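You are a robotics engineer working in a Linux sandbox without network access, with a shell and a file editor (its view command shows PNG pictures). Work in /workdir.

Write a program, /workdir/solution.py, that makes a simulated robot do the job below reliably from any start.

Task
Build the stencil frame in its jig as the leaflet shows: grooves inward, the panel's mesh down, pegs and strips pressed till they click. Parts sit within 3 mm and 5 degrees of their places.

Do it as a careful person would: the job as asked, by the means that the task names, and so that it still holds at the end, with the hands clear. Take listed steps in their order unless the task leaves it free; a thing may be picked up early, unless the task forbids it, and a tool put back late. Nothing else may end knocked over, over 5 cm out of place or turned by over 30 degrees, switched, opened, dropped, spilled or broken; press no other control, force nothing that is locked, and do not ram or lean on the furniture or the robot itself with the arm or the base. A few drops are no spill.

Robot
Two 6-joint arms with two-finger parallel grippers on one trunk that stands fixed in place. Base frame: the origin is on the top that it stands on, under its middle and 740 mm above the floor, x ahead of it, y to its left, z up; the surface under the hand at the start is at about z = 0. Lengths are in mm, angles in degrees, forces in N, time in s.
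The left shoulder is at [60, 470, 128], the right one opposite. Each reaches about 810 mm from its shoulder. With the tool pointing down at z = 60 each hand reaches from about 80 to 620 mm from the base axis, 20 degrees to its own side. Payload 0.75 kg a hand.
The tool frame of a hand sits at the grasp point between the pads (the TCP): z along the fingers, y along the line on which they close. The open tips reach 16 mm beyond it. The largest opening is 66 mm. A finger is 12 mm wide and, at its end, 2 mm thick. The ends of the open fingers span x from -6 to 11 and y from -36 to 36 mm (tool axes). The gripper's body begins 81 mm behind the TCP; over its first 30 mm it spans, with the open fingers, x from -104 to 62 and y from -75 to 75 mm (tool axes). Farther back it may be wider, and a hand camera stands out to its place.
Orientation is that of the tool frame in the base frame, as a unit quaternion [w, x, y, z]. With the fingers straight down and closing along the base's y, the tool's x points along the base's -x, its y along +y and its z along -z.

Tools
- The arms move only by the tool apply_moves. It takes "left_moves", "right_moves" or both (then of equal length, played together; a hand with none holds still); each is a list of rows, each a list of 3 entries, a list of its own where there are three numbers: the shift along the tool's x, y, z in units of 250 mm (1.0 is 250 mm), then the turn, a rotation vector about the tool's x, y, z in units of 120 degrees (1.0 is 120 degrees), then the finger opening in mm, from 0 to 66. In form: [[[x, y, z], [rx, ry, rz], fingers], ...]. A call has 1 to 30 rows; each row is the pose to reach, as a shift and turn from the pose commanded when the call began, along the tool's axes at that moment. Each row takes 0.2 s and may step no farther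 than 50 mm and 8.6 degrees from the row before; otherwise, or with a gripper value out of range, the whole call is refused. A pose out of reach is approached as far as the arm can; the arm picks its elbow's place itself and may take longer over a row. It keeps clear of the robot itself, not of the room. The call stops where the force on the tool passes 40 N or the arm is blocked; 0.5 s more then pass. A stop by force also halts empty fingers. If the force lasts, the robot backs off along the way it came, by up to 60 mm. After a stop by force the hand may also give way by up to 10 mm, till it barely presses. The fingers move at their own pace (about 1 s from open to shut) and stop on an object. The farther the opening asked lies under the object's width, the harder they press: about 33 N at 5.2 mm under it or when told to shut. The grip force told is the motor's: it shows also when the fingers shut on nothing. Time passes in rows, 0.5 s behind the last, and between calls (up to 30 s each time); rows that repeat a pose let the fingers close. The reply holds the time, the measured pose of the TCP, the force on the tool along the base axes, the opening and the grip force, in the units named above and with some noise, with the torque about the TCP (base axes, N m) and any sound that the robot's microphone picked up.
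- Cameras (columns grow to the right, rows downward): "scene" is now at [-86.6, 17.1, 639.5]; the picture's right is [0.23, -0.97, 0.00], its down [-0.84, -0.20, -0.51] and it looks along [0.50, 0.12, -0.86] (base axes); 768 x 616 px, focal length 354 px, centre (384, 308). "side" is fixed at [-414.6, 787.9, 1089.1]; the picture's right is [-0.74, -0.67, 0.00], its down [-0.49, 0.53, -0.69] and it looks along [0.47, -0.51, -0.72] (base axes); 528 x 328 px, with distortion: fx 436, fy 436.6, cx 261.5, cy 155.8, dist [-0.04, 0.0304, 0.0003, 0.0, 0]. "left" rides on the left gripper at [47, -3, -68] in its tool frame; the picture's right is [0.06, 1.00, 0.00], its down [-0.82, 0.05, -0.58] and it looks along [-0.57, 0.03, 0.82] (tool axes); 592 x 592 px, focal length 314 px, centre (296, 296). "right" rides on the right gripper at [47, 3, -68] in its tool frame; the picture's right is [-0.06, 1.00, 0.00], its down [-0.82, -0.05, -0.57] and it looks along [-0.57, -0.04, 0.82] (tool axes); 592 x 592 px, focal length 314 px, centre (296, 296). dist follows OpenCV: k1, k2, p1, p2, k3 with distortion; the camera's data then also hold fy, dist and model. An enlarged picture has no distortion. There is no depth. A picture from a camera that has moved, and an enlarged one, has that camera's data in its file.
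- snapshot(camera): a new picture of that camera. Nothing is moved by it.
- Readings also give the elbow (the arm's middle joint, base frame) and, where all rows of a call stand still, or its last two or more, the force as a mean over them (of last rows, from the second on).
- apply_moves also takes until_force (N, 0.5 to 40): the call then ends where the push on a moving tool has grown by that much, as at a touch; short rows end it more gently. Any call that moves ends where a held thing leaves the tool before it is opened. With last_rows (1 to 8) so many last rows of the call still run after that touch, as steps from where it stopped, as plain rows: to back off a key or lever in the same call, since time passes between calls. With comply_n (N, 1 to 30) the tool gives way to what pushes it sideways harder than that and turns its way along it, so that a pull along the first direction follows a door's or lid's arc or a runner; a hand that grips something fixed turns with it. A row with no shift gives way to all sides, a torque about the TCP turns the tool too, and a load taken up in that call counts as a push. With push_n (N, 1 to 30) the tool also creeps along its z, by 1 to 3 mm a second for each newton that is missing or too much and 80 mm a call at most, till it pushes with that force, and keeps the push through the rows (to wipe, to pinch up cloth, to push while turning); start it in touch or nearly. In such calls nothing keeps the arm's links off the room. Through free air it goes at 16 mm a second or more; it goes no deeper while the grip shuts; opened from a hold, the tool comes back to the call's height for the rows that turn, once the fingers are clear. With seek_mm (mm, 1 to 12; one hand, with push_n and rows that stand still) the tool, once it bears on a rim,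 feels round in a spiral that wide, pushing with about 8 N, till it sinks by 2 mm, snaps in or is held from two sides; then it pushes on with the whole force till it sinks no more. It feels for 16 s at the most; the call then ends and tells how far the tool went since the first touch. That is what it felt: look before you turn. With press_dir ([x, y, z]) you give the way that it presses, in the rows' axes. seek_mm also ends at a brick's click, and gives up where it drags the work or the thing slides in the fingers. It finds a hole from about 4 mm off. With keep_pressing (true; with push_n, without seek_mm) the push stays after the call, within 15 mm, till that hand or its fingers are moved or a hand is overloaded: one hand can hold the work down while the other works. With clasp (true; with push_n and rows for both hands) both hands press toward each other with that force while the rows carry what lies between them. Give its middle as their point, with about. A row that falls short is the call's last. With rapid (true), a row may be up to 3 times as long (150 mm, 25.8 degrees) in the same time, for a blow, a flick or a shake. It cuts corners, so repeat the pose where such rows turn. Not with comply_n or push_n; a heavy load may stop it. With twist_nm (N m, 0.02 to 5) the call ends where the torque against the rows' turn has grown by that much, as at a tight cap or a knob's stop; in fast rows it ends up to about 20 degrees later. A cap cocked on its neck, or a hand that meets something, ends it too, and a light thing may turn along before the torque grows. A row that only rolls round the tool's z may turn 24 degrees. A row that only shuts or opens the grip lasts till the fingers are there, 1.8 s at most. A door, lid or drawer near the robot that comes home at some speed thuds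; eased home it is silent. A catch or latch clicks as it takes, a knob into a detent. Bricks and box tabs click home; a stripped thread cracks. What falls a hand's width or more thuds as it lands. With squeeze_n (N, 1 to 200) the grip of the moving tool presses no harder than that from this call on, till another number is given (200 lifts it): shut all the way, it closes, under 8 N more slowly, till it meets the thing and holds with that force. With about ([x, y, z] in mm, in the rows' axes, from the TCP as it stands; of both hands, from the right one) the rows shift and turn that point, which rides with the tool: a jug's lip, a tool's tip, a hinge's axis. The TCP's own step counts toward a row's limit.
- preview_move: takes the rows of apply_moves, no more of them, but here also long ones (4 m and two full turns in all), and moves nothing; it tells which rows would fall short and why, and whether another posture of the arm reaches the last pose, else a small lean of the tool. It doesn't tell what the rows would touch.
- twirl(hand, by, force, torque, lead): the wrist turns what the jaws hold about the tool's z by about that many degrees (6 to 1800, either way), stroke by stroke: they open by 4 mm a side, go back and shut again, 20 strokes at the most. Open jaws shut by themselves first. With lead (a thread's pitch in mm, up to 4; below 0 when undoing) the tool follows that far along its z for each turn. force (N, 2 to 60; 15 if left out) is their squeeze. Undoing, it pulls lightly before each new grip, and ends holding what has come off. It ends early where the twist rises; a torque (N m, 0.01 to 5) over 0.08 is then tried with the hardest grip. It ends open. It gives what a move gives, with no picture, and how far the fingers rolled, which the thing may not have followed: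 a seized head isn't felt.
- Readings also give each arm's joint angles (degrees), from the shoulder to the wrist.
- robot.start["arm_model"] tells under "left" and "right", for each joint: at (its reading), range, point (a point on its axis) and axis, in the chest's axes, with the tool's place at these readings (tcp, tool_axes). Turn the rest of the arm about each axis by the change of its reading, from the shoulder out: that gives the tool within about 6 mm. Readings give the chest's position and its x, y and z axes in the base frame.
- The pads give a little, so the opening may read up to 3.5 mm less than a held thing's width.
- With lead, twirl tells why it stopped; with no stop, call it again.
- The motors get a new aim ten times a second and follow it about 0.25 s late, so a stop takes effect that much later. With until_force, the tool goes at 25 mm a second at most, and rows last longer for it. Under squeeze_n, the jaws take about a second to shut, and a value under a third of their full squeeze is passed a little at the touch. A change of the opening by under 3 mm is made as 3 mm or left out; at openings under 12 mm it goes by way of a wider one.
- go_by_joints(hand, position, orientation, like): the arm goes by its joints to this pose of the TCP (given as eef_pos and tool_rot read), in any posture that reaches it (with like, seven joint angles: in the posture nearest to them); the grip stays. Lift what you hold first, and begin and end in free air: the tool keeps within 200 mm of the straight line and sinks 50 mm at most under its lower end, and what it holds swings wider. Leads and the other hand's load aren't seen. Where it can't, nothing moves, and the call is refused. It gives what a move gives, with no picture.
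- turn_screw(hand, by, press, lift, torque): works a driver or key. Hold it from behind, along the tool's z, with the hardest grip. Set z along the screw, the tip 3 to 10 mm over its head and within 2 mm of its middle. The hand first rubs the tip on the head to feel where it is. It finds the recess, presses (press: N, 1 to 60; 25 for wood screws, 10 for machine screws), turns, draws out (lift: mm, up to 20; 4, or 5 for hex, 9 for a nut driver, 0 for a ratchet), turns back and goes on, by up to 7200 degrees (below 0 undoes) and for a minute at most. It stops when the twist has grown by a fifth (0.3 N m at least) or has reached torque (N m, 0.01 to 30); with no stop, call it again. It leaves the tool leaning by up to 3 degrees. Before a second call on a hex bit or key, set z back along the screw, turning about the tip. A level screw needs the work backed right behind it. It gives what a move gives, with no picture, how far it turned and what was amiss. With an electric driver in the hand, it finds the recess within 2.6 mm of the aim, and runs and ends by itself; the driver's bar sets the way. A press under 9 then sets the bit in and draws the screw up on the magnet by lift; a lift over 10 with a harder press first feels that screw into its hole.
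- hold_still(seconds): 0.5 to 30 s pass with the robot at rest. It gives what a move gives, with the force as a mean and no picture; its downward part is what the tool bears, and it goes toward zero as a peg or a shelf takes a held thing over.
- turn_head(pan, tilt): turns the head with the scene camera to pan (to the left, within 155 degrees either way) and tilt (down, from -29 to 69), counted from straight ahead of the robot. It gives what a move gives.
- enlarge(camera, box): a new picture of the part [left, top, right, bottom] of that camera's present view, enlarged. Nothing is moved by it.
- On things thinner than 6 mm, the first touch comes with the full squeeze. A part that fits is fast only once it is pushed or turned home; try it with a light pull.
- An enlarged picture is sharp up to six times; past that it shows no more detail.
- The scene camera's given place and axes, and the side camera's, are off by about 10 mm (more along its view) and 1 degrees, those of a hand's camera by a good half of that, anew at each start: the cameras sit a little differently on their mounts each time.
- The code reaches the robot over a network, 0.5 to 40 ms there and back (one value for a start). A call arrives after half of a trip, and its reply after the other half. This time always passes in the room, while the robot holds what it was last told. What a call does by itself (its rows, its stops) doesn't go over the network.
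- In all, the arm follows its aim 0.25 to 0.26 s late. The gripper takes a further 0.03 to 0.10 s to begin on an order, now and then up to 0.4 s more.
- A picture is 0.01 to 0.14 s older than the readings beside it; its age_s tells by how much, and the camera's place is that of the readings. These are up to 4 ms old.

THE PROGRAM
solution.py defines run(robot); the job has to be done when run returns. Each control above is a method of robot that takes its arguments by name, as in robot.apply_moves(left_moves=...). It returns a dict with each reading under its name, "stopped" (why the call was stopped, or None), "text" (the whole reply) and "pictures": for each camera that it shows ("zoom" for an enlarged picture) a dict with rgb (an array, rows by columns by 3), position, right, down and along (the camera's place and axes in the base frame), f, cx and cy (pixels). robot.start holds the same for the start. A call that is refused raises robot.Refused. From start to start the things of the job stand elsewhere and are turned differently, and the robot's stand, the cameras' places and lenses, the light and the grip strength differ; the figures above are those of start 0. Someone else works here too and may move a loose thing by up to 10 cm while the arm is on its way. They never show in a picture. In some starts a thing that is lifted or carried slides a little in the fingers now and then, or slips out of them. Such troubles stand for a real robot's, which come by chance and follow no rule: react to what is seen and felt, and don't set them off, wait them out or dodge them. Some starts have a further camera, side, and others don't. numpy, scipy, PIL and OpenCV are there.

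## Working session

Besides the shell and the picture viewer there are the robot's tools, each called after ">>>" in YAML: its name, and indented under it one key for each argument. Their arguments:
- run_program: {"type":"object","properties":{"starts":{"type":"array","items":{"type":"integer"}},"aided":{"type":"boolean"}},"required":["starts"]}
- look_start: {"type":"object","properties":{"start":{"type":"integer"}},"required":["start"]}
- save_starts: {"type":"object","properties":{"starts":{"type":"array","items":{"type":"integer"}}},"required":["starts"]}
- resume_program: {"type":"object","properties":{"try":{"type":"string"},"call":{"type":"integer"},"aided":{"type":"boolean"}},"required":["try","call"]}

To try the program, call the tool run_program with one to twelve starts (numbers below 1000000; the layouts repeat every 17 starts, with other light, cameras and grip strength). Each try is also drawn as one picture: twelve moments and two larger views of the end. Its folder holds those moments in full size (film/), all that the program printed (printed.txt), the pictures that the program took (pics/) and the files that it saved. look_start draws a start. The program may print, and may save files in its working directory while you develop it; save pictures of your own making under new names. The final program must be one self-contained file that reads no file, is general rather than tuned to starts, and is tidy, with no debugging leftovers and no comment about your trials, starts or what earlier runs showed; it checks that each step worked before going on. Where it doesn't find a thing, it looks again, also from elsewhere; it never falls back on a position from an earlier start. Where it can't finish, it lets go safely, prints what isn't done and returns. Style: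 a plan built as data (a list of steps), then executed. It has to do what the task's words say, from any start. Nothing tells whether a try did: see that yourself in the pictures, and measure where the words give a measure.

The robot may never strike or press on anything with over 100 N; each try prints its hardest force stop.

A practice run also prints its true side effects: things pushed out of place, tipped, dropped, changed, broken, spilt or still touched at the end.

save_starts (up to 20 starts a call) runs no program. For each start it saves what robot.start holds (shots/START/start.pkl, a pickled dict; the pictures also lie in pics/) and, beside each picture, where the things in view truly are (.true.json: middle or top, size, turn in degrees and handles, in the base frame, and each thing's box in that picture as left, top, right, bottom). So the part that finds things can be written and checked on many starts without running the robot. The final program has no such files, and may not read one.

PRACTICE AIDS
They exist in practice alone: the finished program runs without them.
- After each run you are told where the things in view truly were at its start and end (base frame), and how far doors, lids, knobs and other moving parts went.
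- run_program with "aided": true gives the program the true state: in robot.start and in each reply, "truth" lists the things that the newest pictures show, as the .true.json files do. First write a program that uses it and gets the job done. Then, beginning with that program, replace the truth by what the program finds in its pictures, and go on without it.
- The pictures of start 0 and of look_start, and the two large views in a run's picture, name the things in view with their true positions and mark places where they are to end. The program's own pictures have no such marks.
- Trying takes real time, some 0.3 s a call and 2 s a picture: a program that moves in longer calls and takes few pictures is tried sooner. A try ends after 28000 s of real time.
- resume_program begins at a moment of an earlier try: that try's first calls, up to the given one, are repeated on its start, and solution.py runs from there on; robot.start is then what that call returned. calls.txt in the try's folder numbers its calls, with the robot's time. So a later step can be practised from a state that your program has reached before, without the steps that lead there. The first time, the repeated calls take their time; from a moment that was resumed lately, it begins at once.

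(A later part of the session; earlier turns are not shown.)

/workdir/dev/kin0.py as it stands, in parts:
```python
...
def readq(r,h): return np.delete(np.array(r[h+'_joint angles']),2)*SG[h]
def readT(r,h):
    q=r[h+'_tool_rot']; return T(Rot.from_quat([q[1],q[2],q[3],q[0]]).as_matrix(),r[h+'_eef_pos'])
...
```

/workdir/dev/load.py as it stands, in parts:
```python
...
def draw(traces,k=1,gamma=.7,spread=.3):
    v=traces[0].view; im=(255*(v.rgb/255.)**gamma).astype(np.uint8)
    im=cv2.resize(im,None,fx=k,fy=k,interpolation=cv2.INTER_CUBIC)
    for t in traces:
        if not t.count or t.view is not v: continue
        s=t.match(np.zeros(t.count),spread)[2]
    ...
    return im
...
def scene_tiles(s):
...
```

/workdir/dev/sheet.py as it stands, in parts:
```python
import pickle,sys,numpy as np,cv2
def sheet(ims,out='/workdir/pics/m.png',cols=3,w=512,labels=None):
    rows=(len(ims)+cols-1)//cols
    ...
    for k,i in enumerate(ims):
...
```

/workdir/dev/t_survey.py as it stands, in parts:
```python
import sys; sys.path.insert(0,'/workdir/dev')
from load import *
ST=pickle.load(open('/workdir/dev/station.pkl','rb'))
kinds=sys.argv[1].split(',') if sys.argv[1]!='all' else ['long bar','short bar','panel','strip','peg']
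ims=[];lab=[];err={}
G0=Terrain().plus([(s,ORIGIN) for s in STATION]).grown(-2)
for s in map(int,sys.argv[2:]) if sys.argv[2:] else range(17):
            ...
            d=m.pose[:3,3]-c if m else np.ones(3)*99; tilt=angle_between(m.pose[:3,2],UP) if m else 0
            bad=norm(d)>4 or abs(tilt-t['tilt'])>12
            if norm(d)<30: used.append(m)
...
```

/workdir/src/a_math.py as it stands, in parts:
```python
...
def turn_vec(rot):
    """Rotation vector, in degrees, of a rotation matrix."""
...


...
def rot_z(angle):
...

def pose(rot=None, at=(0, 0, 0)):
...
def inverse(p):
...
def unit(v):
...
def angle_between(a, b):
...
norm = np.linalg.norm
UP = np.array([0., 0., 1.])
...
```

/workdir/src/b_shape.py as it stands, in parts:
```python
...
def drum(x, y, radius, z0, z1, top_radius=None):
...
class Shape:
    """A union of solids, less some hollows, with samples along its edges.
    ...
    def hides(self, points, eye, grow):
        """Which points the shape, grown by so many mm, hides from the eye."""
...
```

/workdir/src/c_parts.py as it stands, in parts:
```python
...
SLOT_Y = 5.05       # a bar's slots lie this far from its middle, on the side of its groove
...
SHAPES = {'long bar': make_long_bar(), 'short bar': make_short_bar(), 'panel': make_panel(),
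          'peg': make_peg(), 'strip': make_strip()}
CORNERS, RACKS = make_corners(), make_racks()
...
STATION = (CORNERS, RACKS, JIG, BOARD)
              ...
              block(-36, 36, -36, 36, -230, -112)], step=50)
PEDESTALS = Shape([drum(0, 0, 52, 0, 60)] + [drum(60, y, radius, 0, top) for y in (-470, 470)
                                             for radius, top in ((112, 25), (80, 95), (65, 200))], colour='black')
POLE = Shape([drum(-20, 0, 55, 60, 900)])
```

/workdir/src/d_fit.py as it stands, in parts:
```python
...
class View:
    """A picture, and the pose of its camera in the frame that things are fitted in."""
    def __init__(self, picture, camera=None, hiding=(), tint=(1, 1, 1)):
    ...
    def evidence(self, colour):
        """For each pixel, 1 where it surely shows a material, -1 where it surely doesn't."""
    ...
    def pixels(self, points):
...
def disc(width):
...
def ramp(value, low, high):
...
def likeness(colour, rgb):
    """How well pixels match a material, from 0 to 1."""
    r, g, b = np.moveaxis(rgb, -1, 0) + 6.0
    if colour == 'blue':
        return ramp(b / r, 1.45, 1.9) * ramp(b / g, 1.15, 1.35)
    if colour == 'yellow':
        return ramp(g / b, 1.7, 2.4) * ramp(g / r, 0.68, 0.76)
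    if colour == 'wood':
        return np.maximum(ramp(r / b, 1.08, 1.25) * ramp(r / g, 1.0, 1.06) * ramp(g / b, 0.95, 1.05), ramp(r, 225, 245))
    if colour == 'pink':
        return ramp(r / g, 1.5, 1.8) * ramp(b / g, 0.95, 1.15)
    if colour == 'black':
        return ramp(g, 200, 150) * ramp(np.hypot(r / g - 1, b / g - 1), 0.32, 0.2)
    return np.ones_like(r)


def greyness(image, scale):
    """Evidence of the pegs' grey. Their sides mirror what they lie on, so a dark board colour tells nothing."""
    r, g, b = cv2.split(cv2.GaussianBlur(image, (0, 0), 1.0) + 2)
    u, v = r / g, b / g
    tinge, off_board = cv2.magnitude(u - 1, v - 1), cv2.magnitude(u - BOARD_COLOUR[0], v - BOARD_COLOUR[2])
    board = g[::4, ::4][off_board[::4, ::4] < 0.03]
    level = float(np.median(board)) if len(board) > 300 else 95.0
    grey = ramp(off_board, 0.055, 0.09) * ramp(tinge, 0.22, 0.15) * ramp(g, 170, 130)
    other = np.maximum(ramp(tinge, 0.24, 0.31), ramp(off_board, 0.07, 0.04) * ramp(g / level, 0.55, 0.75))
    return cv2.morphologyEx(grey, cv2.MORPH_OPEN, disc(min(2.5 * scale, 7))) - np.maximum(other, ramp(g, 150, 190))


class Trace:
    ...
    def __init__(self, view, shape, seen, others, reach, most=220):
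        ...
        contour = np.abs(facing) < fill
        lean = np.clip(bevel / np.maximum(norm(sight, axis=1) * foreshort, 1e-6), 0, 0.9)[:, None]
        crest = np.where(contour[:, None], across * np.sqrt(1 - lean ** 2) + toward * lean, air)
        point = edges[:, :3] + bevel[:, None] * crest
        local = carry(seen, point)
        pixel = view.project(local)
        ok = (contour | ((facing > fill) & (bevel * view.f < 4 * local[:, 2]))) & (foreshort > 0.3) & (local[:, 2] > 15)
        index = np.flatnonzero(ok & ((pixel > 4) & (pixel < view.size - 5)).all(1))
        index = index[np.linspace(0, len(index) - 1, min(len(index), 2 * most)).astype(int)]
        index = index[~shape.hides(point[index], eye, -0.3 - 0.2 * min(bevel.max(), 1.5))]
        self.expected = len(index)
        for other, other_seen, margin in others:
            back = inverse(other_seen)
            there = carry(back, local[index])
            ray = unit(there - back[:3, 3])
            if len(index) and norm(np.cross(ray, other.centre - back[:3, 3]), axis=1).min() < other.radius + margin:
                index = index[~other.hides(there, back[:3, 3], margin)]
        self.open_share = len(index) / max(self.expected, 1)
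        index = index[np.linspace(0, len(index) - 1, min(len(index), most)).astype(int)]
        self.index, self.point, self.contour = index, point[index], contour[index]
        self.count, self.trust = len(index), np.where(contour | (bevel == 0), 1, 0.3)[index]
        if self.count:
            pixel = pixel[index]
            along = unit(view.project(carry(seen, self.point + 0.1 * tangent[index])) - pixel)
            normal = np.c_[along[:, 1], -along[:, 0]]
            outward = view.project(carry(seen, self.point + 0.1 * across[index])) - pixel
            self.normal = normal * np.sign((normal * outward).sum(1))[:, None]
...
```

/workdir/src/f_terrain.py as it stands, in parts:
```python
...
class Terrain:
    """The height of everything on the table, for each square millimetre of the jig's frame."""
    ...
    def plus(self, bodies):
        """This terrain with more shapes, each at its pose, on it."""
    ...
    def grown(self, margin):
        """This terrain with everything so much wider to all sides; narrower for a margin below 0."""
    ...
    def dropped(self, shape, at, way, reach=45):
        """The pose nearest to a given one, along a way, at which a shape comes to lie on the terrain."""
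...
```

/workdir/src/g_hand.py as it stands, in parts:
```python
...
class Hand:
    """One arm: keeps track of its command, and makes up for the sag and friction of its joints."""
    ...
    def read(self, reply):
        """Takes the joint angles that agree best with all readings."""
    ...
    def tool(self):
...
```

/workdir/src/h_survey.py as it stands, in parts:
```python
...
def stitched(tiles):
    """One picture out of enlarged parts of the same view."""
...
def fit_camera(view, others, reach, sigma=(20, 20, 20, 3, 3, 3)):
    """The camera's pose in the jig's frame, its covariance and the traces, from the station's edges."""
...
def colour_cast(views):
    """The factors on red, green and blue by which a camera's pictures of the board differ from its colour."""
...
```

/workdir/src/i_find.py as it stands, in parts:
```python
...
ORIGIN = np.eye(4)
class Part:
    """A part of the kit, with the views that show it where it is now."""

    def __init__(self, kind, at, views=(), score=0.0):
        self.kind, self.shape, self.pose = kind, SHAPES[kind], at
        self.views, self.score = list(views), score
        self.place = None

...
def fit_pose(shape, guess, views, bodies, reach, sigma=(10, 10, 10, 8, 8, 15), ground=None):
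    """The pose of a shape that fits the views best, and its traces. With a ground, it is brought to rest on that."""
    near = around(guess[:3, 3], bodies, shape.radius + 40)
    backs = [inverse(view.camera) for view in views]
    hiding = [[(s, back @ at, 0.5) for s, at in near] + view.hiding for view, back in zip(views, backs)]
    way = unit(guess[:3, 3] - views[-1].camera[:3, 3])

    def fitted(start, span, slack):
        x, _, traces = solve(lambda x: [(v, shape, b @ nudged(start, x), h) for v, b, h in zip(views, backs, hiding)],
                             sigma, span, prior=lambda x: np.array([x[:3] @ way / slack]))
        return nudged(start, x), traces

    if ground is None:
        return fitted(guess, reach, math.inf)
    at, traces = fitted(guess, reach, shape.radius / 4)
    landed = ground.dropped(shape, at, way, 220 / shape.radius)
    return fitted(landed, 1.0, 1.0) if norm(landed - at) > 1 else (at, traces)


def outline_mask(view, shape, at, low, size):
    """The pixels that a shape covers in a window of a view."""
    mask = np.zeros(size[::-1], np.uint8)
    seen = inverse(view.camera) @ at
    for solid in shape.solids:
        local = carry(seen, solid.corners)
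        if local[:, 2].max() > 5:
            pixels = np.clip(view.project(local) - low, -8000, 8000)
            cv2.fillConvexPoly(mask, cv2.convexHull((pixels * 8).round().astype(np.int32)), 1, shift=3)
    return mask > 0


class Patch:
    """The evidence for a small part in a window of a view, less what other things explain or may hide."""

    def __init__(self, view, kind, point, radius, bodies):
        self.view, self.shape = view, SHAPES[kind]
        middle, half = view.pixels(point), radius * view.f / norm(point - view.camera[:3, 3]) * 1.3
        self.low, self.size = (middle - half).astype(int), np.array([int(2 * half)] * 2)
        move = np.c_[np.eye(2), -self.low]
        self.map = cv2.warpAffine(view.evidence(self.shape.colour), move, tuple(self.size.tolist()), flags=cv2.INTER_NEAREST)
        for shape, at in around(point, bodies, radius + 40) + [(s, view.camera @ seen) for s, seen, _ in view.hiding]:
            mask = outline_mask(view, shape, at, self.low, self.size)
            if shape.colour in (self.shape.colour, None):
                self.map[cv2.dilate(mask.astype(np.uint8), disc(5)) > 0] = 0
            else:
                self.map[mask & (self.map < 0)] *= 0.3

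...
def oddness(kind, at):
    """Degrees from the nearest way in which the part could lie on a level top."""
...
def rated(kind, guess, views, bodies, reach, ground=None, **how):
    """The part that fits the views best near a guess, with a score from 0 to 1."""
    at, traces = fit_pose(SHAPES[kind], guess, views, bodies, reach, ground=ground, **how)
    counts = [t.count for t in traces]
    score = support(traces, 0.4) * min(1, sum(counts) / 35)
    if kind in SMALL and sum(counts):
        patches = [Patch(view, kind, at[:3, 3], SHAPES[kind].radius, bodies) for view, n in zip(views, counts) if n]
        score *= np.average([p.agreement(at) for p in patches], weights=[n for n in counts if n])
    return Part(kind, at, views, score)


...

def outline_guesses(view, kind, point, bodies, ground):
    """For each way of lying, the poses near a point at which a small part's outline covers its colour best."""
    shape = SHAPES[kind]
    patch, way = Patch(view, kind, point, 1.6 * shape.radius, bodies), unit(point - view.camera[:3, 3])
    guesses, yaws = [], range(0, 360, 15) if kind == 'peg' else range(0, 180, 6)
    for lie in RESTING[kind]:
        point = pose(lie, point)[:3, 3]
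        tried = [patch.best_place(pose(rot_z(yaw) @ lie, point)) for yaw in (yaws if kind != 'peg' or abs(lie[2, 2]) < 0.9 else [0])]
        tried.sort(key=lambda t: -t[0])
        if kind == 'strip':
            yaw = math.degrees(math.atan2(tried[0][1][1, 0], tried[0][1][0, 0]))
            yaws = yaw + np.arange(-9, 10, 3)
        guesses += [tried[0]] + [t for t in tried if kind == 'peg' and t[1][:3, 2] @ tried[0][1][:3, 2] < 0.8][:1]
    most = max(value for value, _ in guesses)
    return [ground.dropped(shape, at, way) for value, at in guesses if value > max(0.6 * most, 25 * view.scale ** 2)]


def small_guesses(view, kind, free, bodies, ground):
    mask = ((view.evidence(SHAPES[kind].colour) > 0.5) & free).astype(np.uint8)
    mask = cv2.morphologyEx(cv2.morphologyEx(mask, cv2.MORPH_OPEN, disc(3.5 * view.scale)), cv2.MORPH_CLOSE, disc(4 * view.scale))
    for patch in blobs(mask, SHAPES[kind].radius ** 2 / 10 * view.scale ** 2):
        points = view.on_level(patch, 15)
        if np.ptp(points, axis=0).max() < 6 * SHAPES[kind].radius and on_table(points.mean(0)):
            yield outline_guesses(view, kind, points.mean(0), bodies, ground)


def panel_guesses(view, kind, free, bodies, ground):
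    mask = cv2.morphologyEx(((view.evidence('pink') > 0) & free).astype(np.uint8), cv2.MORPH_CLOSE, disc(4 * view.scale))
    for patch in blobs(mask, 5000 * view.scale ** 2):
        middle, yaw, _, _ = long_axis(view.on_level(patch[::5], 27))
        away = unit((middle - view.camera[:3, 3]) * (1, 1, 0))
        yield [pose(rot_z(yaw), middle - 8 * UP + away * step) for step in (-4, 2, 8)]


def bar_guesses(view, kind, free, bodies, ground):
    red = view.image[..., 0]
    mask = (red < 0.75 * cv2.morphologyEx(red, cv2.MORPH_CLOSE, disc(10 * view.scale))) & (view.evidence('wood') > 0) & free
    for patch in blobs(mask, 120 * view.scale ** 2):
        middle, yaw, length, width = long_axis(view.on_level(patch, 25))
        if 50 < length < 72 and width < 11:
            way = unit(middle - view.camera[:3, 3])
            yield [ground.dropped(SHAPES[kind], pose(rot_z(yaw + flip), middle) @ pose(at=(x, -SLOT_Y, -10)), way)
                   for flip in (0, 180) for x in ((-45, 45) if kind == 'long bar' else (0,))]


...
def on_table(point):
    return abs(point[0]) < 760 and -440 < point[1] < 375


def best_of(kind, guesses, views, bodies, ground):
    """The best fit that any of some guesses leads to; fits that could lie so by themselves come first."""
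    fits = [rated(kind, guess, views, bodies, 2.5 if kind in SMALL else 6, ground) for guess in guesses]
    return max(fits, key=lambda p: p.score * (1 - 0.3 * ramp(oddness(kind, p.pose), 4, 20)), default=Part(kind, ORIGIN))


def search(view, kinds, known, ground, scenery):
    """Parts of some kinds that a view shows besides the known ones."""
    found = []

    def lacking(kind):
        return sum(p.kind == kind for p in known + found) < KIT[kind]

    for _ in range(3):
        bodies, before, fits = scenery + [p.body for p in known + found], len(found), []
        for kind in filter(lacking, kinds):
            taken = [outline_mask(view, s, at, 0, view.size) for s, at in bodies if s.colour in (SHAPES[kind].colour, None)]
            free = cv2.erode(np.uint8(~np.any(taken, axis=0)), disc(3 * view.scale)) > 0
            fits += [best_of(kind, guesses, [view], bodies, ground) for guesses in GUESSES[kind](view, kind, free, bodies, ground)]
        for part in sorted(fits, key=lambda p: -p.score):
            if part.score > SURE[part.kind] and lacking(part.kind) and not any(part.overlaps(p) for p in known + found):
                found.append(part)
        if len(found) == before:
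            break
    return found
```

```bash
cd /workdir && export OMP_NUM_THREADS=1 OPENBLAS_NUM_THREADS=1; python3 - <<'E'
p='/workdir/src/i_find.py'; s=open(p).read()
old=s[s.index("    at, traces = fitted(guess, reach, shape.radius / 4)"):s.index("def outline_mask")]
s=s.replace(old,'''    at, traces = fitted(ground.dropped(shape, guess, way), reach, 2.0)
    landed = ground.dropped(shape, at, way, 15)
    return fitted(landed, 1.0, 1.0) if norm(landed - at) > 0.8 else (at, traces)


''')
s=s.replace("return [ground.dropped(shape, at, way) for value, at in guesses if","return [at for value, at in guesses if")
s=s.replace("patch, way = Patch(view, kind, point, 1.6 * shape.radius, bodies), unit(point - view.camera[:3, 3])","patch = Patch(view, kind, point, 1.6 * shape.radius, bodies)")
s=s.replace("        point = pose(lie, point)[:3, 3]\n","")
s=s.replace("""            way = unit(middle - view.camera[:3, 3])
            yield [ground.dropped(SHAPES[kind], pose(rot_z(yaw + flip), middle) @ pose(at=(x, -SLOT_Y, -10)), way)
""","""            yield [pose(rot_z(yaw + flip), middle) @ pose(at=(x, -SLOT_Y, -10))
""")
s=s.replace(", bodies, ground):\n    \"\"\"For each way",", bodies):\n    \"\"\"For each way").replace("free, bodies, ground)","free, bodies)").replace("points.mean(0), bodies, ground)","points.mean(0), bodies)")
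s=s.replace("""            free = cv2.erode(np.uint8(~np.any(taken, axis=0)), disc(3 * view.scale)) > 0""","""            free = cv2.erode(np.uint8(~np.any(taken, axis=0)), disc(4 * view.scale)) > 0""")
open(p,'w').write(s)
p='/workdir/src/c_parts.py'; s=open(p).read()
s=s.replace("((112, 25), (80, 95), (65, 200))","((118, 25), (80, 95), (65, 200))")
open(p,'w').write(s)
E
sed -i 's/grown(-2)/grown(-3)/; s/bad=norm(d)>4/bad=norm(d)>6/' dev/t_survey.py;  time python3 dev/t_survey.py all
```

```text
0 [2.0, 2.0, 0.9];    1 strip [450.  22.  15.] 49 err [-3.8 -6.   7.2] 47 0.69
   1 peg [ 209. -101.   18.] 92 err [154.2 -77.6  -9.1] 92 0.75
   1 peg FALSE [  61. -423.   15.] 0.69
1 [1.8, 1.2, 1.6];    2 strip [471. -77.   9.] 180 err [-5.4 -5.2 -0.4] 2 0.58
   2 strip [476.  62.   9.] 180 err [-4.7 -6.  -0.9] 1 0.6
2 [2.7, 1.8, 2.0]; 3 [2.1, 1.3, 1.4];    4 peg [ 182. -211.    9.] 92 err [ 1.7 -0.  -1.5] 74 0.52
   4 peg [ 355. -206.   15.] 180 err [-96.8  30.9  -0.8] 180 0.61
   4 peg FALSE [  60. -337.   15.] 0.4
4 [1.4, 1.2, 1.0]; 5 [1.5, 1.5, 0.7];    6 peg [ 374. -176.   15.] 180 err [ 7.2  3.5 -7. ] 74 0.36
6 [1.6, 1.6, 1.0]; 7 [1.9, 1.4, 0.9];    8 panel [-383.   80.   19.] 0 err [ 3.6 -5.4  2. ] 3 0.6
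8 [1.4, 1.0, 1.3]; 9 [1.7, 1.2, 1.0]; 10 [1.6, 1.3, 1.0]; 11 [1.6, 1.1, 1.5]; 12 [1.5, 1.3, 1.0];    13 panel [-313.  169.   19.] 5 err [ 0.4 -7.3  1.6] 3 0.5
   13 peg [313. 200.  15.] 180 err [ 1.1  6.  -5.6] 93 0.48
13 [1.7, 0.9, 1.0];    14 strip [ 471. -115.    9.] 1 err [-4.4 -3.6  5.4] 4 0.47
   14 peg [ 417. -178.   15.] 180 err [-5.9 85.2  2.6] 92 0.66
   14 peg FALSE [  -2. -426.    8.] 0.46
14 [1.5, 1.1, 1.6];    15 strip [ 475. -121.    8.] 40 err [-7.6 -4.3  7.3] 40 0.55
   15 peg [ 171. -228.    9.] 92 err [124.2 231.4   9. ] 91 0.77
   15 peg FALSE [ 441. -351.    8.] 0.33
15 [1.5, 1.0, 1.2]; 16 [1.7, 1.0, 1.1]; 
long bar 34 mean [-0.32 -0.06 -0.78  0.41  0.78] sd [0.18 0.33 0.23 0.26 0.05] min score [0.65 0.71 0.73]
short bar 34 mean [ 0.19  0.12 -0.16  0.29  0.78] sd [0.23 0.2  0.22 0.44 0.06] min score [0.63 0.65 0.66]
panel 15 mean [-0.37  0.09 -0.86  0.13  0.7 ] sd [0.19 0.4  0.32 0.1  0.08] min score [0.58 0.61 0.63]
strip 97 mean [ 0.03 -0.33 -0.56  0.9   0.77] sd [0.43 0.66 0.95 2.67 0.13] min score [0.39 0.4  0.49]
peg 61 mean [ 0.14 -0.25 -0.15 -0.31  0.65] sd [0.37 0.36 0.47 0.94 0.12] min score [0.34 0.41 0.42]
real	1m19.233s
user	1m19.140s
sys	0m1.524s
```

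View /workdir/pics/m.png

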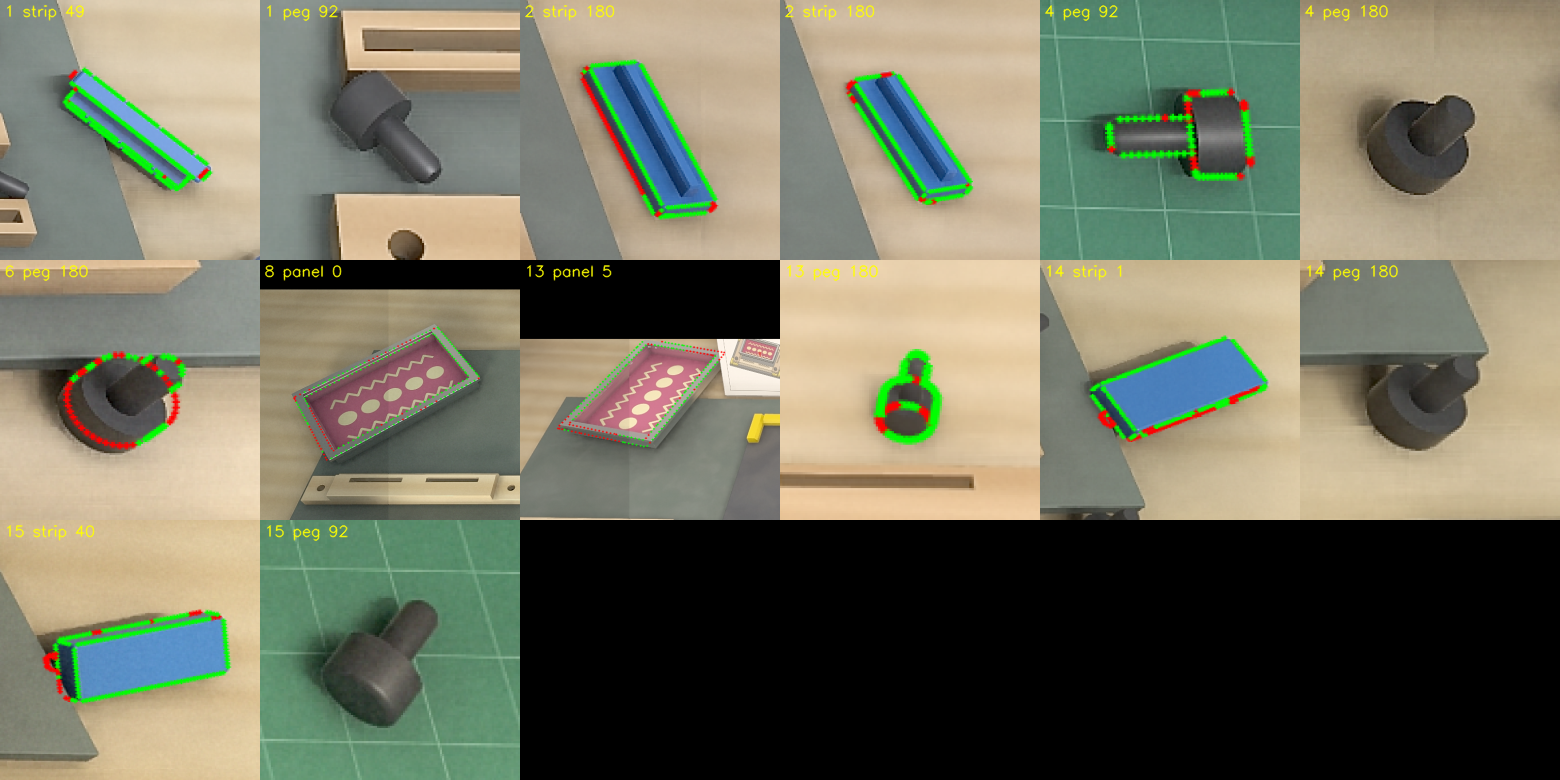

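```bash
cd /workdir && export OMP_NUM_THREADS=1 OPENBLAS_NUM_THREADS=1; python3 - <<'E'
p='/workdir/src/i_find.py'; s=open(p).read()
s=s.replace("""    mask = cv2.morphologyEx(cv2.morphologyEx(mask, cv2.MORPH_OPEN, disc(3.5 * view.scale)), cv2.MORPH_CLOSE, disc(4 * view.scale))
""","""    mask = cv2.morphologyEx(mask, cv2.MORPH_CLOSE, disc(4 * view.scale))
""")
s=s.replace("""        away = unit((middle - view.camera[:3, 3]) * (1, 1, 0))
        yield [pose(rot_z(yaw), middle - 8 * UP + away * step) for step in (-4, 2, 8)]""","""        yield [pose(rot_z(yaw), middle) @ pose(at=(x, y, -8)) for x in (-6, 0, 6) for y in (-6, 0, 6)]""")
s=s.replace("and on_table(points.mean(0)):","and on_table(points.mean(0)) and np.ptp(points, axis=0)[:2].min() > 4:")
open(p,'w').write(s)
p='/workdir/src/c_parts.py'; s=open(p).read()
s=s.replace("Shape([drum(0, 0, 52, 0, 60)] +","Shape([drum(0, 0, 56, 0, 60), drum(-5, 0, 36, 60, 500)] +").replace("(118, 25)","(122, 25)")
open(p,'w').write(s)
E
cat > /tmp/a.py <<'E'
import sys; sys.path.insert(0,'/workdir/dev')
from load import *
ST=pickle.load(open('/workdir/dev/station.pkl','rb'))
G0=Terrain().plus([(s,ORIGIN) for s in STATION]).grown(-3); ims=[]; lab=[]
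for s,k,c in ((2,'strip',(471,-77,9)),(4,'peg',(355,-206,15)),(15,'peg',(171,-228,9)),(1,'peg',(209,-101,18)),(4,'peg',(182,-211,9))):
    p=stitched(scene_tiles(s)); v=View(p,ST[s][1]); v=View(p,fit_camera(v,[],1.5)[0],tint=colour_cast([v])); c=np.array(c,float)
    q=v.pixels(c).astype(int); r=int(SHAPES[k].radius*v.scale*1.1)+10; sl=np.s_[q[1]-r:q[1]+r,q[0]-r:q[0]+r]
    ims.append(np.repeat((v.evidence(SHAPES[k].colour)[sl][...,None]*127+128).astype(np.uint8),3,2)); lab.append('')
    G=outline_guesses(v,k,c,[(RACKS,ORIGIN)]); F=sorted([rated(k,g,[v],[(RACKS,ORIGIN)],2.5,G0) for g in G],key=lambda m:-m.score)
    print(s,[round(angle_between(g[:3,2],UP)) for g in G],[(round(angle_between(m.pose[:3,2],UP)),round(float(m.score),2)) for m in F])
    for i in range(6):
        if i>=len(F): ims.append(ims[-1]*0); lab.append(''); continue
        m=F[i]; ims.append(draw(fit_pose(m.shape,m.pose,[v],[],.3,sigma=[.01]*6)[1])[sl]); lab.append(f'{angle_between(m.pose[:3,2],UP):.0f} {m.score:.2f}')
sheet(ims,cols=7,w=220,labels=lab)
E
python3 /tmp/a.py
```

```text
2 [0, 40, 40, 90, 90, 180] [(2, 0.58), (179, 0.55), (81, 0.48), (40, 0.4), (96, 0.27), (41, 0.2)]
4 [92, 92, 73, 73, 106, 106, 0, 180] [(180, 0.49), (117, 0.24), (5, 0.19), (106, 0.19), (77, 0.18), (84, 0.18), (76, 0.18), (94, 0.18)]
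15 [73, 180] [(78, 0.23), (174, 0.19)]
1 [92, 92, 73, 73, 106, 106, 0, 180] [(91, 0.68), (91, 0.67), (10, 0.36), (87, 0.34), (78, 0.31), (173, 0.28), (77, 0.27), (91, 0.26)]
4 [92, 73, 106] [(92, 0.49), (92, 0.49), (76, 0.49)]
```

View /workdir/pics/m.png

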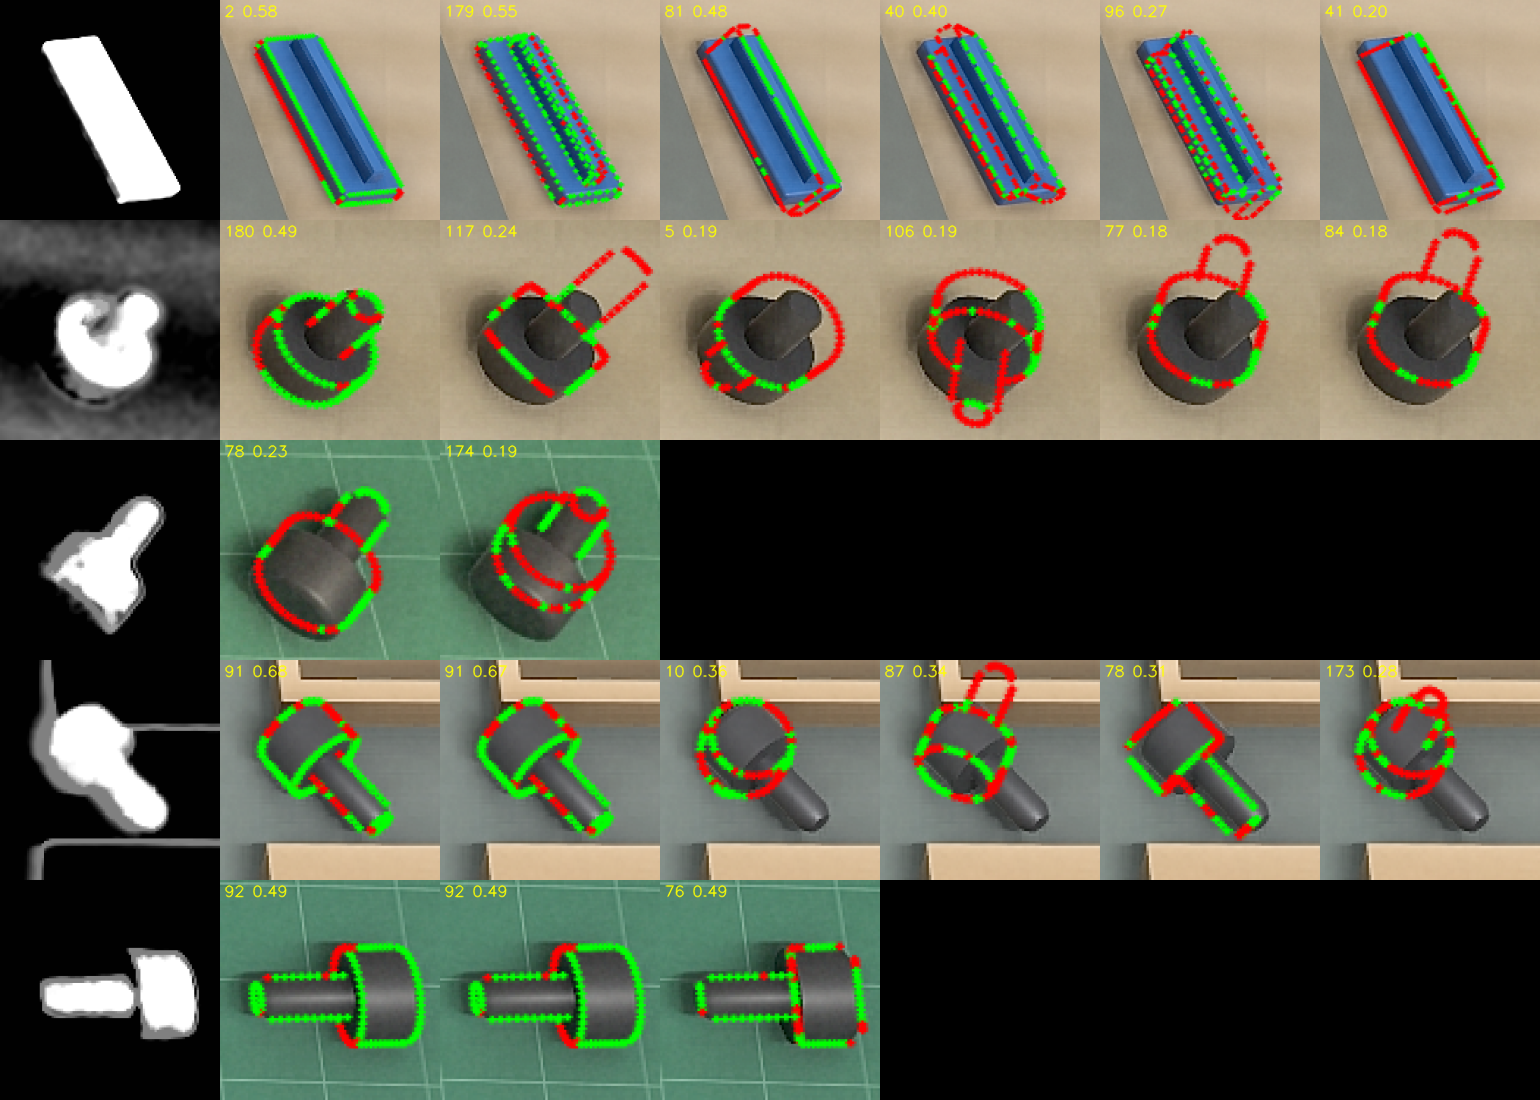

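```bash
cd /workdir && export OMP_NUM_THREADS=1 OPENBLAS_NUM_THREADS=1; python3 - <<'E'
p='/workdir/src/d_fit.py'; s=open(p).read()
s=s.replace("ramp(b / r, 1.45, 1.9) * ramp(b / g, 1.15, 1.35)","ramp(b / r, 1.15, 1.6) * ramp(b / g, 1.02, 1.25)")
s=s.replace("ramp(np.hypot(r / g - 1, b / g - 1), 0.32, 0.2)","ramp(np.hypot(r / g - 1, b / g - 1) - 0.13 * ramp(g, 85, 55), 0.32, 0.2)")
s=s.replace("""    other = np.maximum(ramp(tinge, 0.24, 0.31), ramp(off_board, 0.07, 0.04) * ramp(g / level, 0.55, 0.75))
""","""    lit = ramp(g / level, 0.5, 0.72)
    other = np.maximum(ramp(tinge + 0.16 * lit, 0.38, 0.46), ramp(off_board, 0.07, 0.04) * lit)
""")
open(p,'w').write(s)
p='/workdir/src/i_find.py'; s=open(p).read()
s=s.replace("def __init__(self, kind, at, views=(), score=0.0):","def __init__(self, kind, at, views=(), score=0.0, edges=0):")
s=s.replace("self.views, self.score = list(views), score","self.views, self.score, self.edges = list(views), score, edges")
s=s.replace("return Part(kind, at, views, score)","return Part(kind, at, views, score, sum(t.expected for t in traces))")
s=s.replace("key=lambda p: p.score * (1 - 0.3 * ramp(oddness(kind, p.pose), 4, 20)), default","key=lambda p: p.score * p.edges ** 0.3 * (1 - 0.3 * ramp(oddness(kind, p.pose), 4, 20)),\n               default")
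s=s.replace("if value > max(0.6 * most, 25 * view.scale ** 2)]","if value > max(0.5 * most, 15 * view.scale ** 2)]")
open(p,'w').write(s)
p='/workdir/src/d_fit.py'; s=open(p).read()
s=s.replace("""        index = index[np.linspace(0, len(index) - 1, min(len(index), 2 * most)).astype(int)]
        index = index[~shape.hides(point[index], eye, -0.3 - 0.2 * min(bevel.max(), 1.5))]
        self.expected = len(index)
""","""        each = max(len(index) / (2 * most), 1)
        index = index[np.linspace(0, len(index) - 1, min(len(index), 2 * most)).astype(int)]
        index = index[~shape.hides(point[index], eye, -0.3 - 0.2 * min(bevel.max(), 1.5))]
""")
s=s.replace("        self.open_share = len(index) / max(self.expected, 1)\n","        self.expected = len(index) * each\n")
open(p,'w').write(s)
E
python3 dev/t_survey.py all
```

```text
   0 peg [ 182. -217.    9.] 92 err [ 76.6 -11.3  -0.4] 92 0.88
0 [1.7, 1.5, 0.7];    1 peg [ 209. -101.   18.] 92 err [154.2 -77.6  -9.2] 92 0.84
   1 peg FALSE [  66. -424.    9.] 0.39
1 [2.0, 1.2, 1.7]; 2 [2.0, 1.1, 1.6];    3 peg [ 140. -169.   12.] 106 err [317.8  35.4   2.7] 180 0.77
3 [2.2, 1.5, 2.5]; 4 [1.7, 1.2, 0.9];    5 peg [ 167. -206.    9.] 92 err [250.7  -3.6  -2.3] 73 0.8
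5 [1.8, 1.6, 1.0]; 6 [1.8, 1.7, 1.1];    7 strip [461. -45.  14.] 11 err [-2.6 -4.5  4.4] 6 0.76
7 [1.9, 1.6, 0.9];    8 panel [-383.   80.   19.] 0 err [ 3.6 -5.5  2. ] 3 0.61
8 [1.6, 1.0, 1.4];    9 peg [ 159. -144.   18.] 92 err [ 15.6 169.8  -0.2] 92 0.74
   9 peg FALSE [ 754. -351.    8.] 0.27
9 [1.9, 1.2, 0.8];    10 peg [ 152. -187.    8.] 73 err [164.1  92.2   9.2] 86 0.57
   10 peg FALSE [  64. -417.    9.] 0.25
10 [1.9, 1.3, 0.9];    11 peg [ 185. -195.    9.] 92 err [177.    2.7  -0. ] 92 0.81
   11 peg FALSE [ 754. -355.    8.] 0.35
11 [1.9, 1.1, 1.4];    12 peg [ 184. -186.   15.] 180 err [111.3 161.9   3. ] 92 0.71
12 [1.8, 1.4, 0.6];    13 panel [-313.  169.   19.] 5 err [ 0.6 -7.4  1.8] 3 0.5
   13 peg [ 191. -220.    9.] 92 err [271.5 244.   -1.5] 72 0.7
   13 peg [ 277. -182.    9.] 92 err [185.5 206.   -1.5] 72 0.7
   13 peg FALSE [-250. -217.   15.] 0.33
13 [1.7, 1.0, 1.3];    14 strip [ 471. -115.    9.] 1 err [-5.8 -4.6  7.3] 4 0.48
14 [2.3, 1.8, 2.1];    15 strip [ 475. -121.    8.] 40 err [-7.6 -4.3  7.3] 40 0.68
15 [2.8, 1.6, 1.5]; 16 [2.7, 1.2, 1.2]; 
long bar 34 mean [-0.33 -0.07 -0.78  0.43  0.79] sd [0.19 0.34 0.29 0.27 0.06] min score [0.65 0.71 0.73]
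short bar 34 mean [ 0.19  0.13 -0.17  0.29  0.78] sd [0.24 0.19 0.24 0.44 0.06] min score [0.63 0.64 0.66]
panel 15 mean [-0.36  0.08 -0.85  0.14  0.7 ] sd [0.22 0.43 0.37 0.12 0.08] min score [0.58 0.6  0.62]
strip 99 mean [ 0.03 -0.3  -0.59  0.71  0.8 ] sd [0.45 0.63 0.9  2.8  0.12] min score [0.41 0.46 0.53]
peg 58 mean [ 0.16 -0.26 -0.19 -0.32  0.69] sd [0.38 0.38 0.48 1.01 0.1 ] min score [0.45 0.47 0.52]
```

```bash
cd /workdir && export OMP_NUM_THREADS=1 OPENBLAS_NUM_THREADS=1; python3 - <<'E'
p='/workdir/src/c_parts.py'; s=open(p).read()
s=s.replace(", drum(-5, 0, 36, 60, 500)] +","] +")
open(p,'w').write(s)
p='/workdir/src/i_find.py'; s=open(p).read()
s=s.replace("-440 < point[1] < 375","-335 < point[1] < 375")
open(p,'w').write(s)
E
python3 dev/t_survey.py peg 0 1 3 5 9 10 11 12 13; cat dev/armfit2.py dev/stiff.py; cat > /tmp/a.py <<'E'
import sys; sys.path.insert(0,'/workdir/dev')
from load import *
S=pickle.load(open('/workdir/shots/2/start.pkl','rb')); print({k:(v if k not in('pictures','arm_model','text') else '') for k,v in S.items()}); print(S['text'][:1500])
print({k:v for k,v in S['pictures']['left'].items() if k!='rgb'})
for s in (0,2,9):
  S=pickle.load(open(f'/workdir/shots/{s}/start.pkl','rb'))
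  class R: start=S
  for n in ('left','right'):
    h=Hand(R,n); m=inverse(h.tool)@View(S['pictures'][n]).told; print(s,n,m[:3,3],turn_vec(m[:3,:3]))
E
python3 /tmp/a.py
```

```text
0 [0.0, 0.0, 1.1]; 1 [0.0, 0.0, 0.8]; 3 [0.0, 0.0, 1.5]; 5 [0.0, 0.0, 0.9]; 9 [0.0, 0.0, 0.9]; 10 [0.0, 0.0, 0.7]; 11 [0.0, 0.0, 0.9]; 12 [0.0, 0.0, 0.7]; 13 [0.0, 0.0, 1.1]; 
peg 36 mean [ 0.2  -0.17 -0.2  -0.35  0.69] sd [0.39 0.35 0.54 1.17 0.09] min score [0.5  0.51 0.56]
from load import *
import kin0
from kin0 import Rz,Ry,SH,L3,T
from scipy.optimize import least_squares
exec(open('armfit.py').read().split('def model')[0].split("D=pickle")[1].join(['D=pickle','']))
G=dict(off=[2]*6,tool=[1.5,1.5,1.5,.5,.5,.5],k=[1e-4,.1,.2,.5,.5,1e-4],base=[4]*3,tilt=[.5,.5],link=[3]*9,twist=[.5]*4,gain=[.01]*6,sin=[.5]*12)
def model(p,r,h):
    q=r['q']; q=q+p['off']+p['k']*(r['tq']-[0,6,3,0,0,0])+p['gain']*(q-[0,10,90,0,80,0])+p['sin'][:6]*np.sin(np.radians(q))+p['sin'][6:]*np.cos(np.radians(q))
    w=p['twist']
    R1=turn(np.r_[p['tilt'],0])@Rz(q[0])@rot_x(w[0]); R2=R1@Ry(q[1])@rot_x(w[1]); R3=R2@Ry(q[2])@rot_x(w[2]); R=R3@Rz(q[3])@rot_x(w[3])@Ry(q[4])@Rz(q[5])
    l=p['link']
    M=T(R,SH[h]+p['base']+R1@l[:3]+R2@([59.55,0,300]+l[3:6])+R3@([0,0,300]+l[6:])+R@[0,0,L3])
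    return M@pose(turn(p['tool'][3:]+[0,.75,0]),p['tool'][:3]+[3.3,0,0])
for use in ('off tool base','off tool base k','off tool base tilt','off tool link','off tool link k','off tool sin','off tool gain','off tool base link','off tool base link k tilt twist','off tool base link k tilt twist gain sin'):
  print('==',use); use=use.split(); sig=np.concatenate([G[k] for k in use]); cuts=np.cumsum([len(G[k]) for k in use])[:-1]
  def P(u):
      p={k:np.zeros(len(v)) for k,v in G.items()}; p.update(zip(use,np.split(u*sig,cuts))); return p
  for key,rows in D.items():
    h=key[1]; R=[r for r in rows if r['s']>.6]
    for r in R: r['tq']=torques(h,r['q'])
    def res(u):
        p=P(u); return np.r_[np.concatenate([gap(model(p,r,h),r['Tt'])/[.4,.4,.4,.1,.1,.1] for r in R]),u]
    s=least_squares(res,np.zeros(len(sig)),loss='cauchy',f_scale=2); p=P(s.x)
    E=np.array([gap(model(p,r,h),r['Tt']) for r in R])
    print(key[0][4:],h[0],'cost %.0f'%s.cost,'mad',1.48*np.median(abs(E),0),*[f'{k} {p[k]}' for k in use[2:] if len(use)<6])
from load import *
import kin0
from kin0 import Rz,Ry,SH,L3,T
exec(open('armfit.py').read().split('def model')[0].split("D=pickle")[1].join(['D=pickle','']))
def jac(h,q):
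    M=kin0.fk(h,q); return np.array([gap(M,kin0.fk(h,q+np.eye(6)[i]*.01))/.01 for i in range(6)]).T
for run in ('005_start0','005_start1','008_start2','008_start9'):
  L=[l for l in pickle.load(open(f'../runs/{run}/log.pkl','rb')) if l['kind']!='pic']
  for h in ('right',):
    A=[];Fs=[];Js=[]
    for l in L:
        if l['h']!=h: continue
        r=l['r']; q=(kin0.ik(h,kin0.readT(r,h))+kin0.readq(r,h))/2; c=kin0.ik(h,l['cmd'][h])
        if c is None or abs(q-c).max()>5: continue
        A.append(np.r_[q-c,torques(h,q)]); Fs.append(np.r_[r[h+'_ft_force'],r[h+'_torque']]); J=jac(h,q); J[:3]*=.0573; Js.append(J)
    A=np.array(A);Fs=np.array(Fs)
    # wrench = J^-T (k*(play) - g*grav - c)
    X=[]
    for a,J in zip(A,Js):
        W=np.linalg.inv(J.T)
        X.append(np.c_[W*a[:6],(W*a[6:])[:,1:5]])
    X=np.array(X)
    w=np.linalg.lstsq(X[:,:3].reshape(-1,10),Fs[:,:3].ravel(),rcond=None)[0]
    print(run,'k Nm/deg',w[:6],'grav',w[6:],'res',(X[:,:3]@w-Fs[:,:3]).std(0),Fs.std(0))
    w=np.linalg.lstsq(X[:,3:].reshape(-1,10),Fs[:,3:].ravel(),rcond=None)[0]
    print(run,'   torque rows: k',w[:6],'grav',w[6:],'res',(X[:,3:]@w-Fs[:,3:]).std(0))
{'stopped': None, 'text': '', 'clock': 0.0, 'left_eef_pos': [290.0, 21.3, 244.1], 'left_tool_rot': [-0.002, 0.0, 1.0, 0.007], 'left_ft_force': [-1.3, 3.2, -2.8], 'left_torque': [-0.07, 0.0, -0.02], 'left_grip_width': 65.9, 'left_grasp_force': 0.0, 'left_joint angles': [62.9, 37.5, 0.0, 30.2, 0.0, 113.3, 62.8], 'left_elbow': [164.9, 265.0, 329.9], 'right_eef_pos': [348.3, -286.8, 249.0], 'right_tool_rot': [-0.005, 0.0, 1.0, -0.003], 'right_ft_force': [0.0, 0.0, 0.0], 'right_torque': [-0.04, 0.02, -0.02], 'right_grip_width': 65.9, 'right_grasp_force': 0.1, 'right_joint angles': [32.4, -2.8, 0.0, 89.3, 0.0, 94.2, 32.3], 'right_elbow':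 [97.9, -446.3, 430.9], 'chest position': [0.0, 0.1, 128.0], 'chest axes': [[1.0, 0.0, 0.0], [0.0, 1.0, 0.0], [0.0, 0.0, 1.0]], 'head pan, tilt': [3.1, 58.2], 'pictures': '', 'arm_model': ''}
clock: 0.0
left_eef_pos: [290.0, 21.3, 244.1]
left_tool_rot: [-0.002, 0.0, 1.0, 0.007]
left_ft_force: [-1.3, 3.2, -2.8]
left_torque: [-0.07, 0.0, -0.02]
left_grip_width: 65.9
left_grasp_force: 0.0
left_joint angles: [62.9, 37.5, 0.0, 30.2, 0.0, 113.3, 62.8]
left_elbow: [164.9, 265.0, 329.9]
right_eef_pos: [348.3, -286.8, 249.0]
right_tool_rot: [-0.005, 0.0, 1.0, -0.003]
right_ft_force: [0.0, 0.0, 0.0]
right_torque: [-0.04, 0.02, -0.02]
right_grip_width: 65.9
right_grasp_force: 0.1
right_joint angles: [32.4, -2.8, 0.0, 89.3, 0.0, 94.2, 32.3]
right_elbow: [97.9, -446.3, 430.9]
chest position: [0.0, 0.1, 128.0]
chest axes: [[1.0, 0.0, 0.0], [0.0, 1.0, 0.0], [0.0, 0.0, 1.0]]
head pan, tilt: [3.1, 58.2]
{'position': array([244.7,  16.2, 313.2]), 'right': array([-0.06,  1.  ,  0.01]), 'down': array([0.82, 0.04, 0.57]), 'along': array([ 0.57,  0.05, -0.82]), 'f': 313.5, 'cx': 296.0, 'cy': 296.0, 'age_s': 0.017}
0 left [ 45.96  -4.71 -68.82] [-28.08 -26.55  83.58]
0 right [ 46.77   3.52 -68.18] [-26.9  -28.63  90.22]
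2 left [ 45.72  -4.15 -68.87] [-28.06 -26.47  83.61]
2 right [ 47.09   3.32 -68.19] [-26.85 -28.59  90.24]
9 left [ 45.73  -4.1  -68.59] [-28.15 -26.36  83.56]
9 right [ 47.05   3.53 -68.29] [-26.91 -28.47  90.23]
```

```bash
cd /workdir && cat > /tmp/a.py <<'E'
import sys; sys.path.insert(0,'/workdir/dev')
from load import *
import kin0
for n in ('left','right'):
  A=[]
  for s in range(17):
    S=pickle.load(open(f'/workdir/shots/{s}/start.pkl','rb'))
    class R: start=S
    h=Hand(R,n); c=View(S['pictures'][n]).told; T=kin0.readT(S,n); F=h.nominal.tool(kin0.readq(S,n))
    A.append([np.r_[m[:3,3],turn_vec(m[:3,:3])] for m in (inverse(h.tool)@c,inverse(T)@c,inverse(F)@c,inverse(F)@T)])
  print(n); print(np.c_[np.mean(A,0),np.std(A,0)])
E
python3 /tmp/a.py; ls runs/01[345]*; cat exp/steps.py
```

```text
left
[[ 45.73  -4.33 -68.66 -28.09 -26.47  83.59   0.2    0.14   0.27   0.06   0.08   0.05]
 [ 45.64  -4.34 -68.72 -28.05 -26.41  83.64   0.2    0.18   0.29   0.07   0.06   0.04]
 [ 45.64  -4.27 -68.63 -28.12 -26.46  83.56   0.32   0.18   0.41   0.07   0.08   0.08]
 [ -0.1    0.12   0.03   0.    -0.09  -0.07   0.37   0.21   0.35   0.05   0.07   0.05]]
right
[[ 46.91   3.46 -68.25 -26.88 -28.56  90.22   0.15   0.16   0.14   0.08   0.08   0.04]
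 [ 46.86   3.46 -68.29 -26.84 -28.54  90.21   0.18   0.19   0.15   0.11   0.08   0.05]
 [ 46.85   3.53 -68.18 -26.9  -28.57  90.23   0.22   0.25   0.17   0.09   0.09   0.06]
 [ -0.07   0.08   0.07  -0.02  -0.06   0.02   0.24   0.23   0.17   0.06   0.05   0.07]]
runs/013_start3:
calls.txt
film
film.png
log.pkl
pics
printed.txt
solution.py

runs/014_start3:
calls.txt
film
film.png
pics
printed.txt
solution.py

runs/015_start3:
calls.txt
film
film.png
out.txt
pics
printed.txt
solution.py
import sys,pickle,time; sys.path.insert(0,'/workdir/dev'); import kin0
def goj(h,M):
    q=h.nominal.joints(M)
    h.read(h.robot.go_by_joints(hand=h.name,position=M[:3,3].tolist(),orientation=kin0.quat(M[:3,:3]),like=np.insert(q*h.signs,2,0).tolist())); h.command=M.copy()
def run(robot):
    np.set_printoptions(precision=2,suppress=True,linewidth=170)
    H={n:Hand(robot,n) for n in('left','right')}; rng=np.random.default_rng(0); out=[]
    goj(H['left'],pose(rot_z(15)@DOWN,[311,537,300])); h=H['right']; Z=np.zeros(6)
    goj(h,pose(rot_z(30)@DOWN,[400,-40,130]))
    time.sleep(2); v=View(robot.snapshot(camera='right')['pictures']['right']); h.send([h.nominal.joints(h.command)]); C=inverse(v.told)@h.tool; f=open('out.txt','w')
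    for j,d in [(4,-1.2),(None,0),(2,1),(None,0),(1,-.5),(None,0),(4,1.2),(None,0),(2,-1),(None,0),(1,.5),(None,0)]:
        a=h.q.copy(); D=np.zeros(6)
        if j is not None: D[j]=d
        c=a+D-h.trail(a+D,np.sign(D)); h.send([c]); print('step',j,d,(h.q-a)[[1,2,4]],end=' ',file=f)
        for k in range(6):
            time.sleep([0,.03,.03,.1,.3,1][k]); r=robot.snapshot(camera='right'); h.q=h.nominal.joints(View(r['pictures']['right']).told@C); print((h.q-a)[[1,2,4]],end='',file=f)
        print(file=f)
    print(r.keys(),r['text'],h.reply['text'],file=f); f.close()
```

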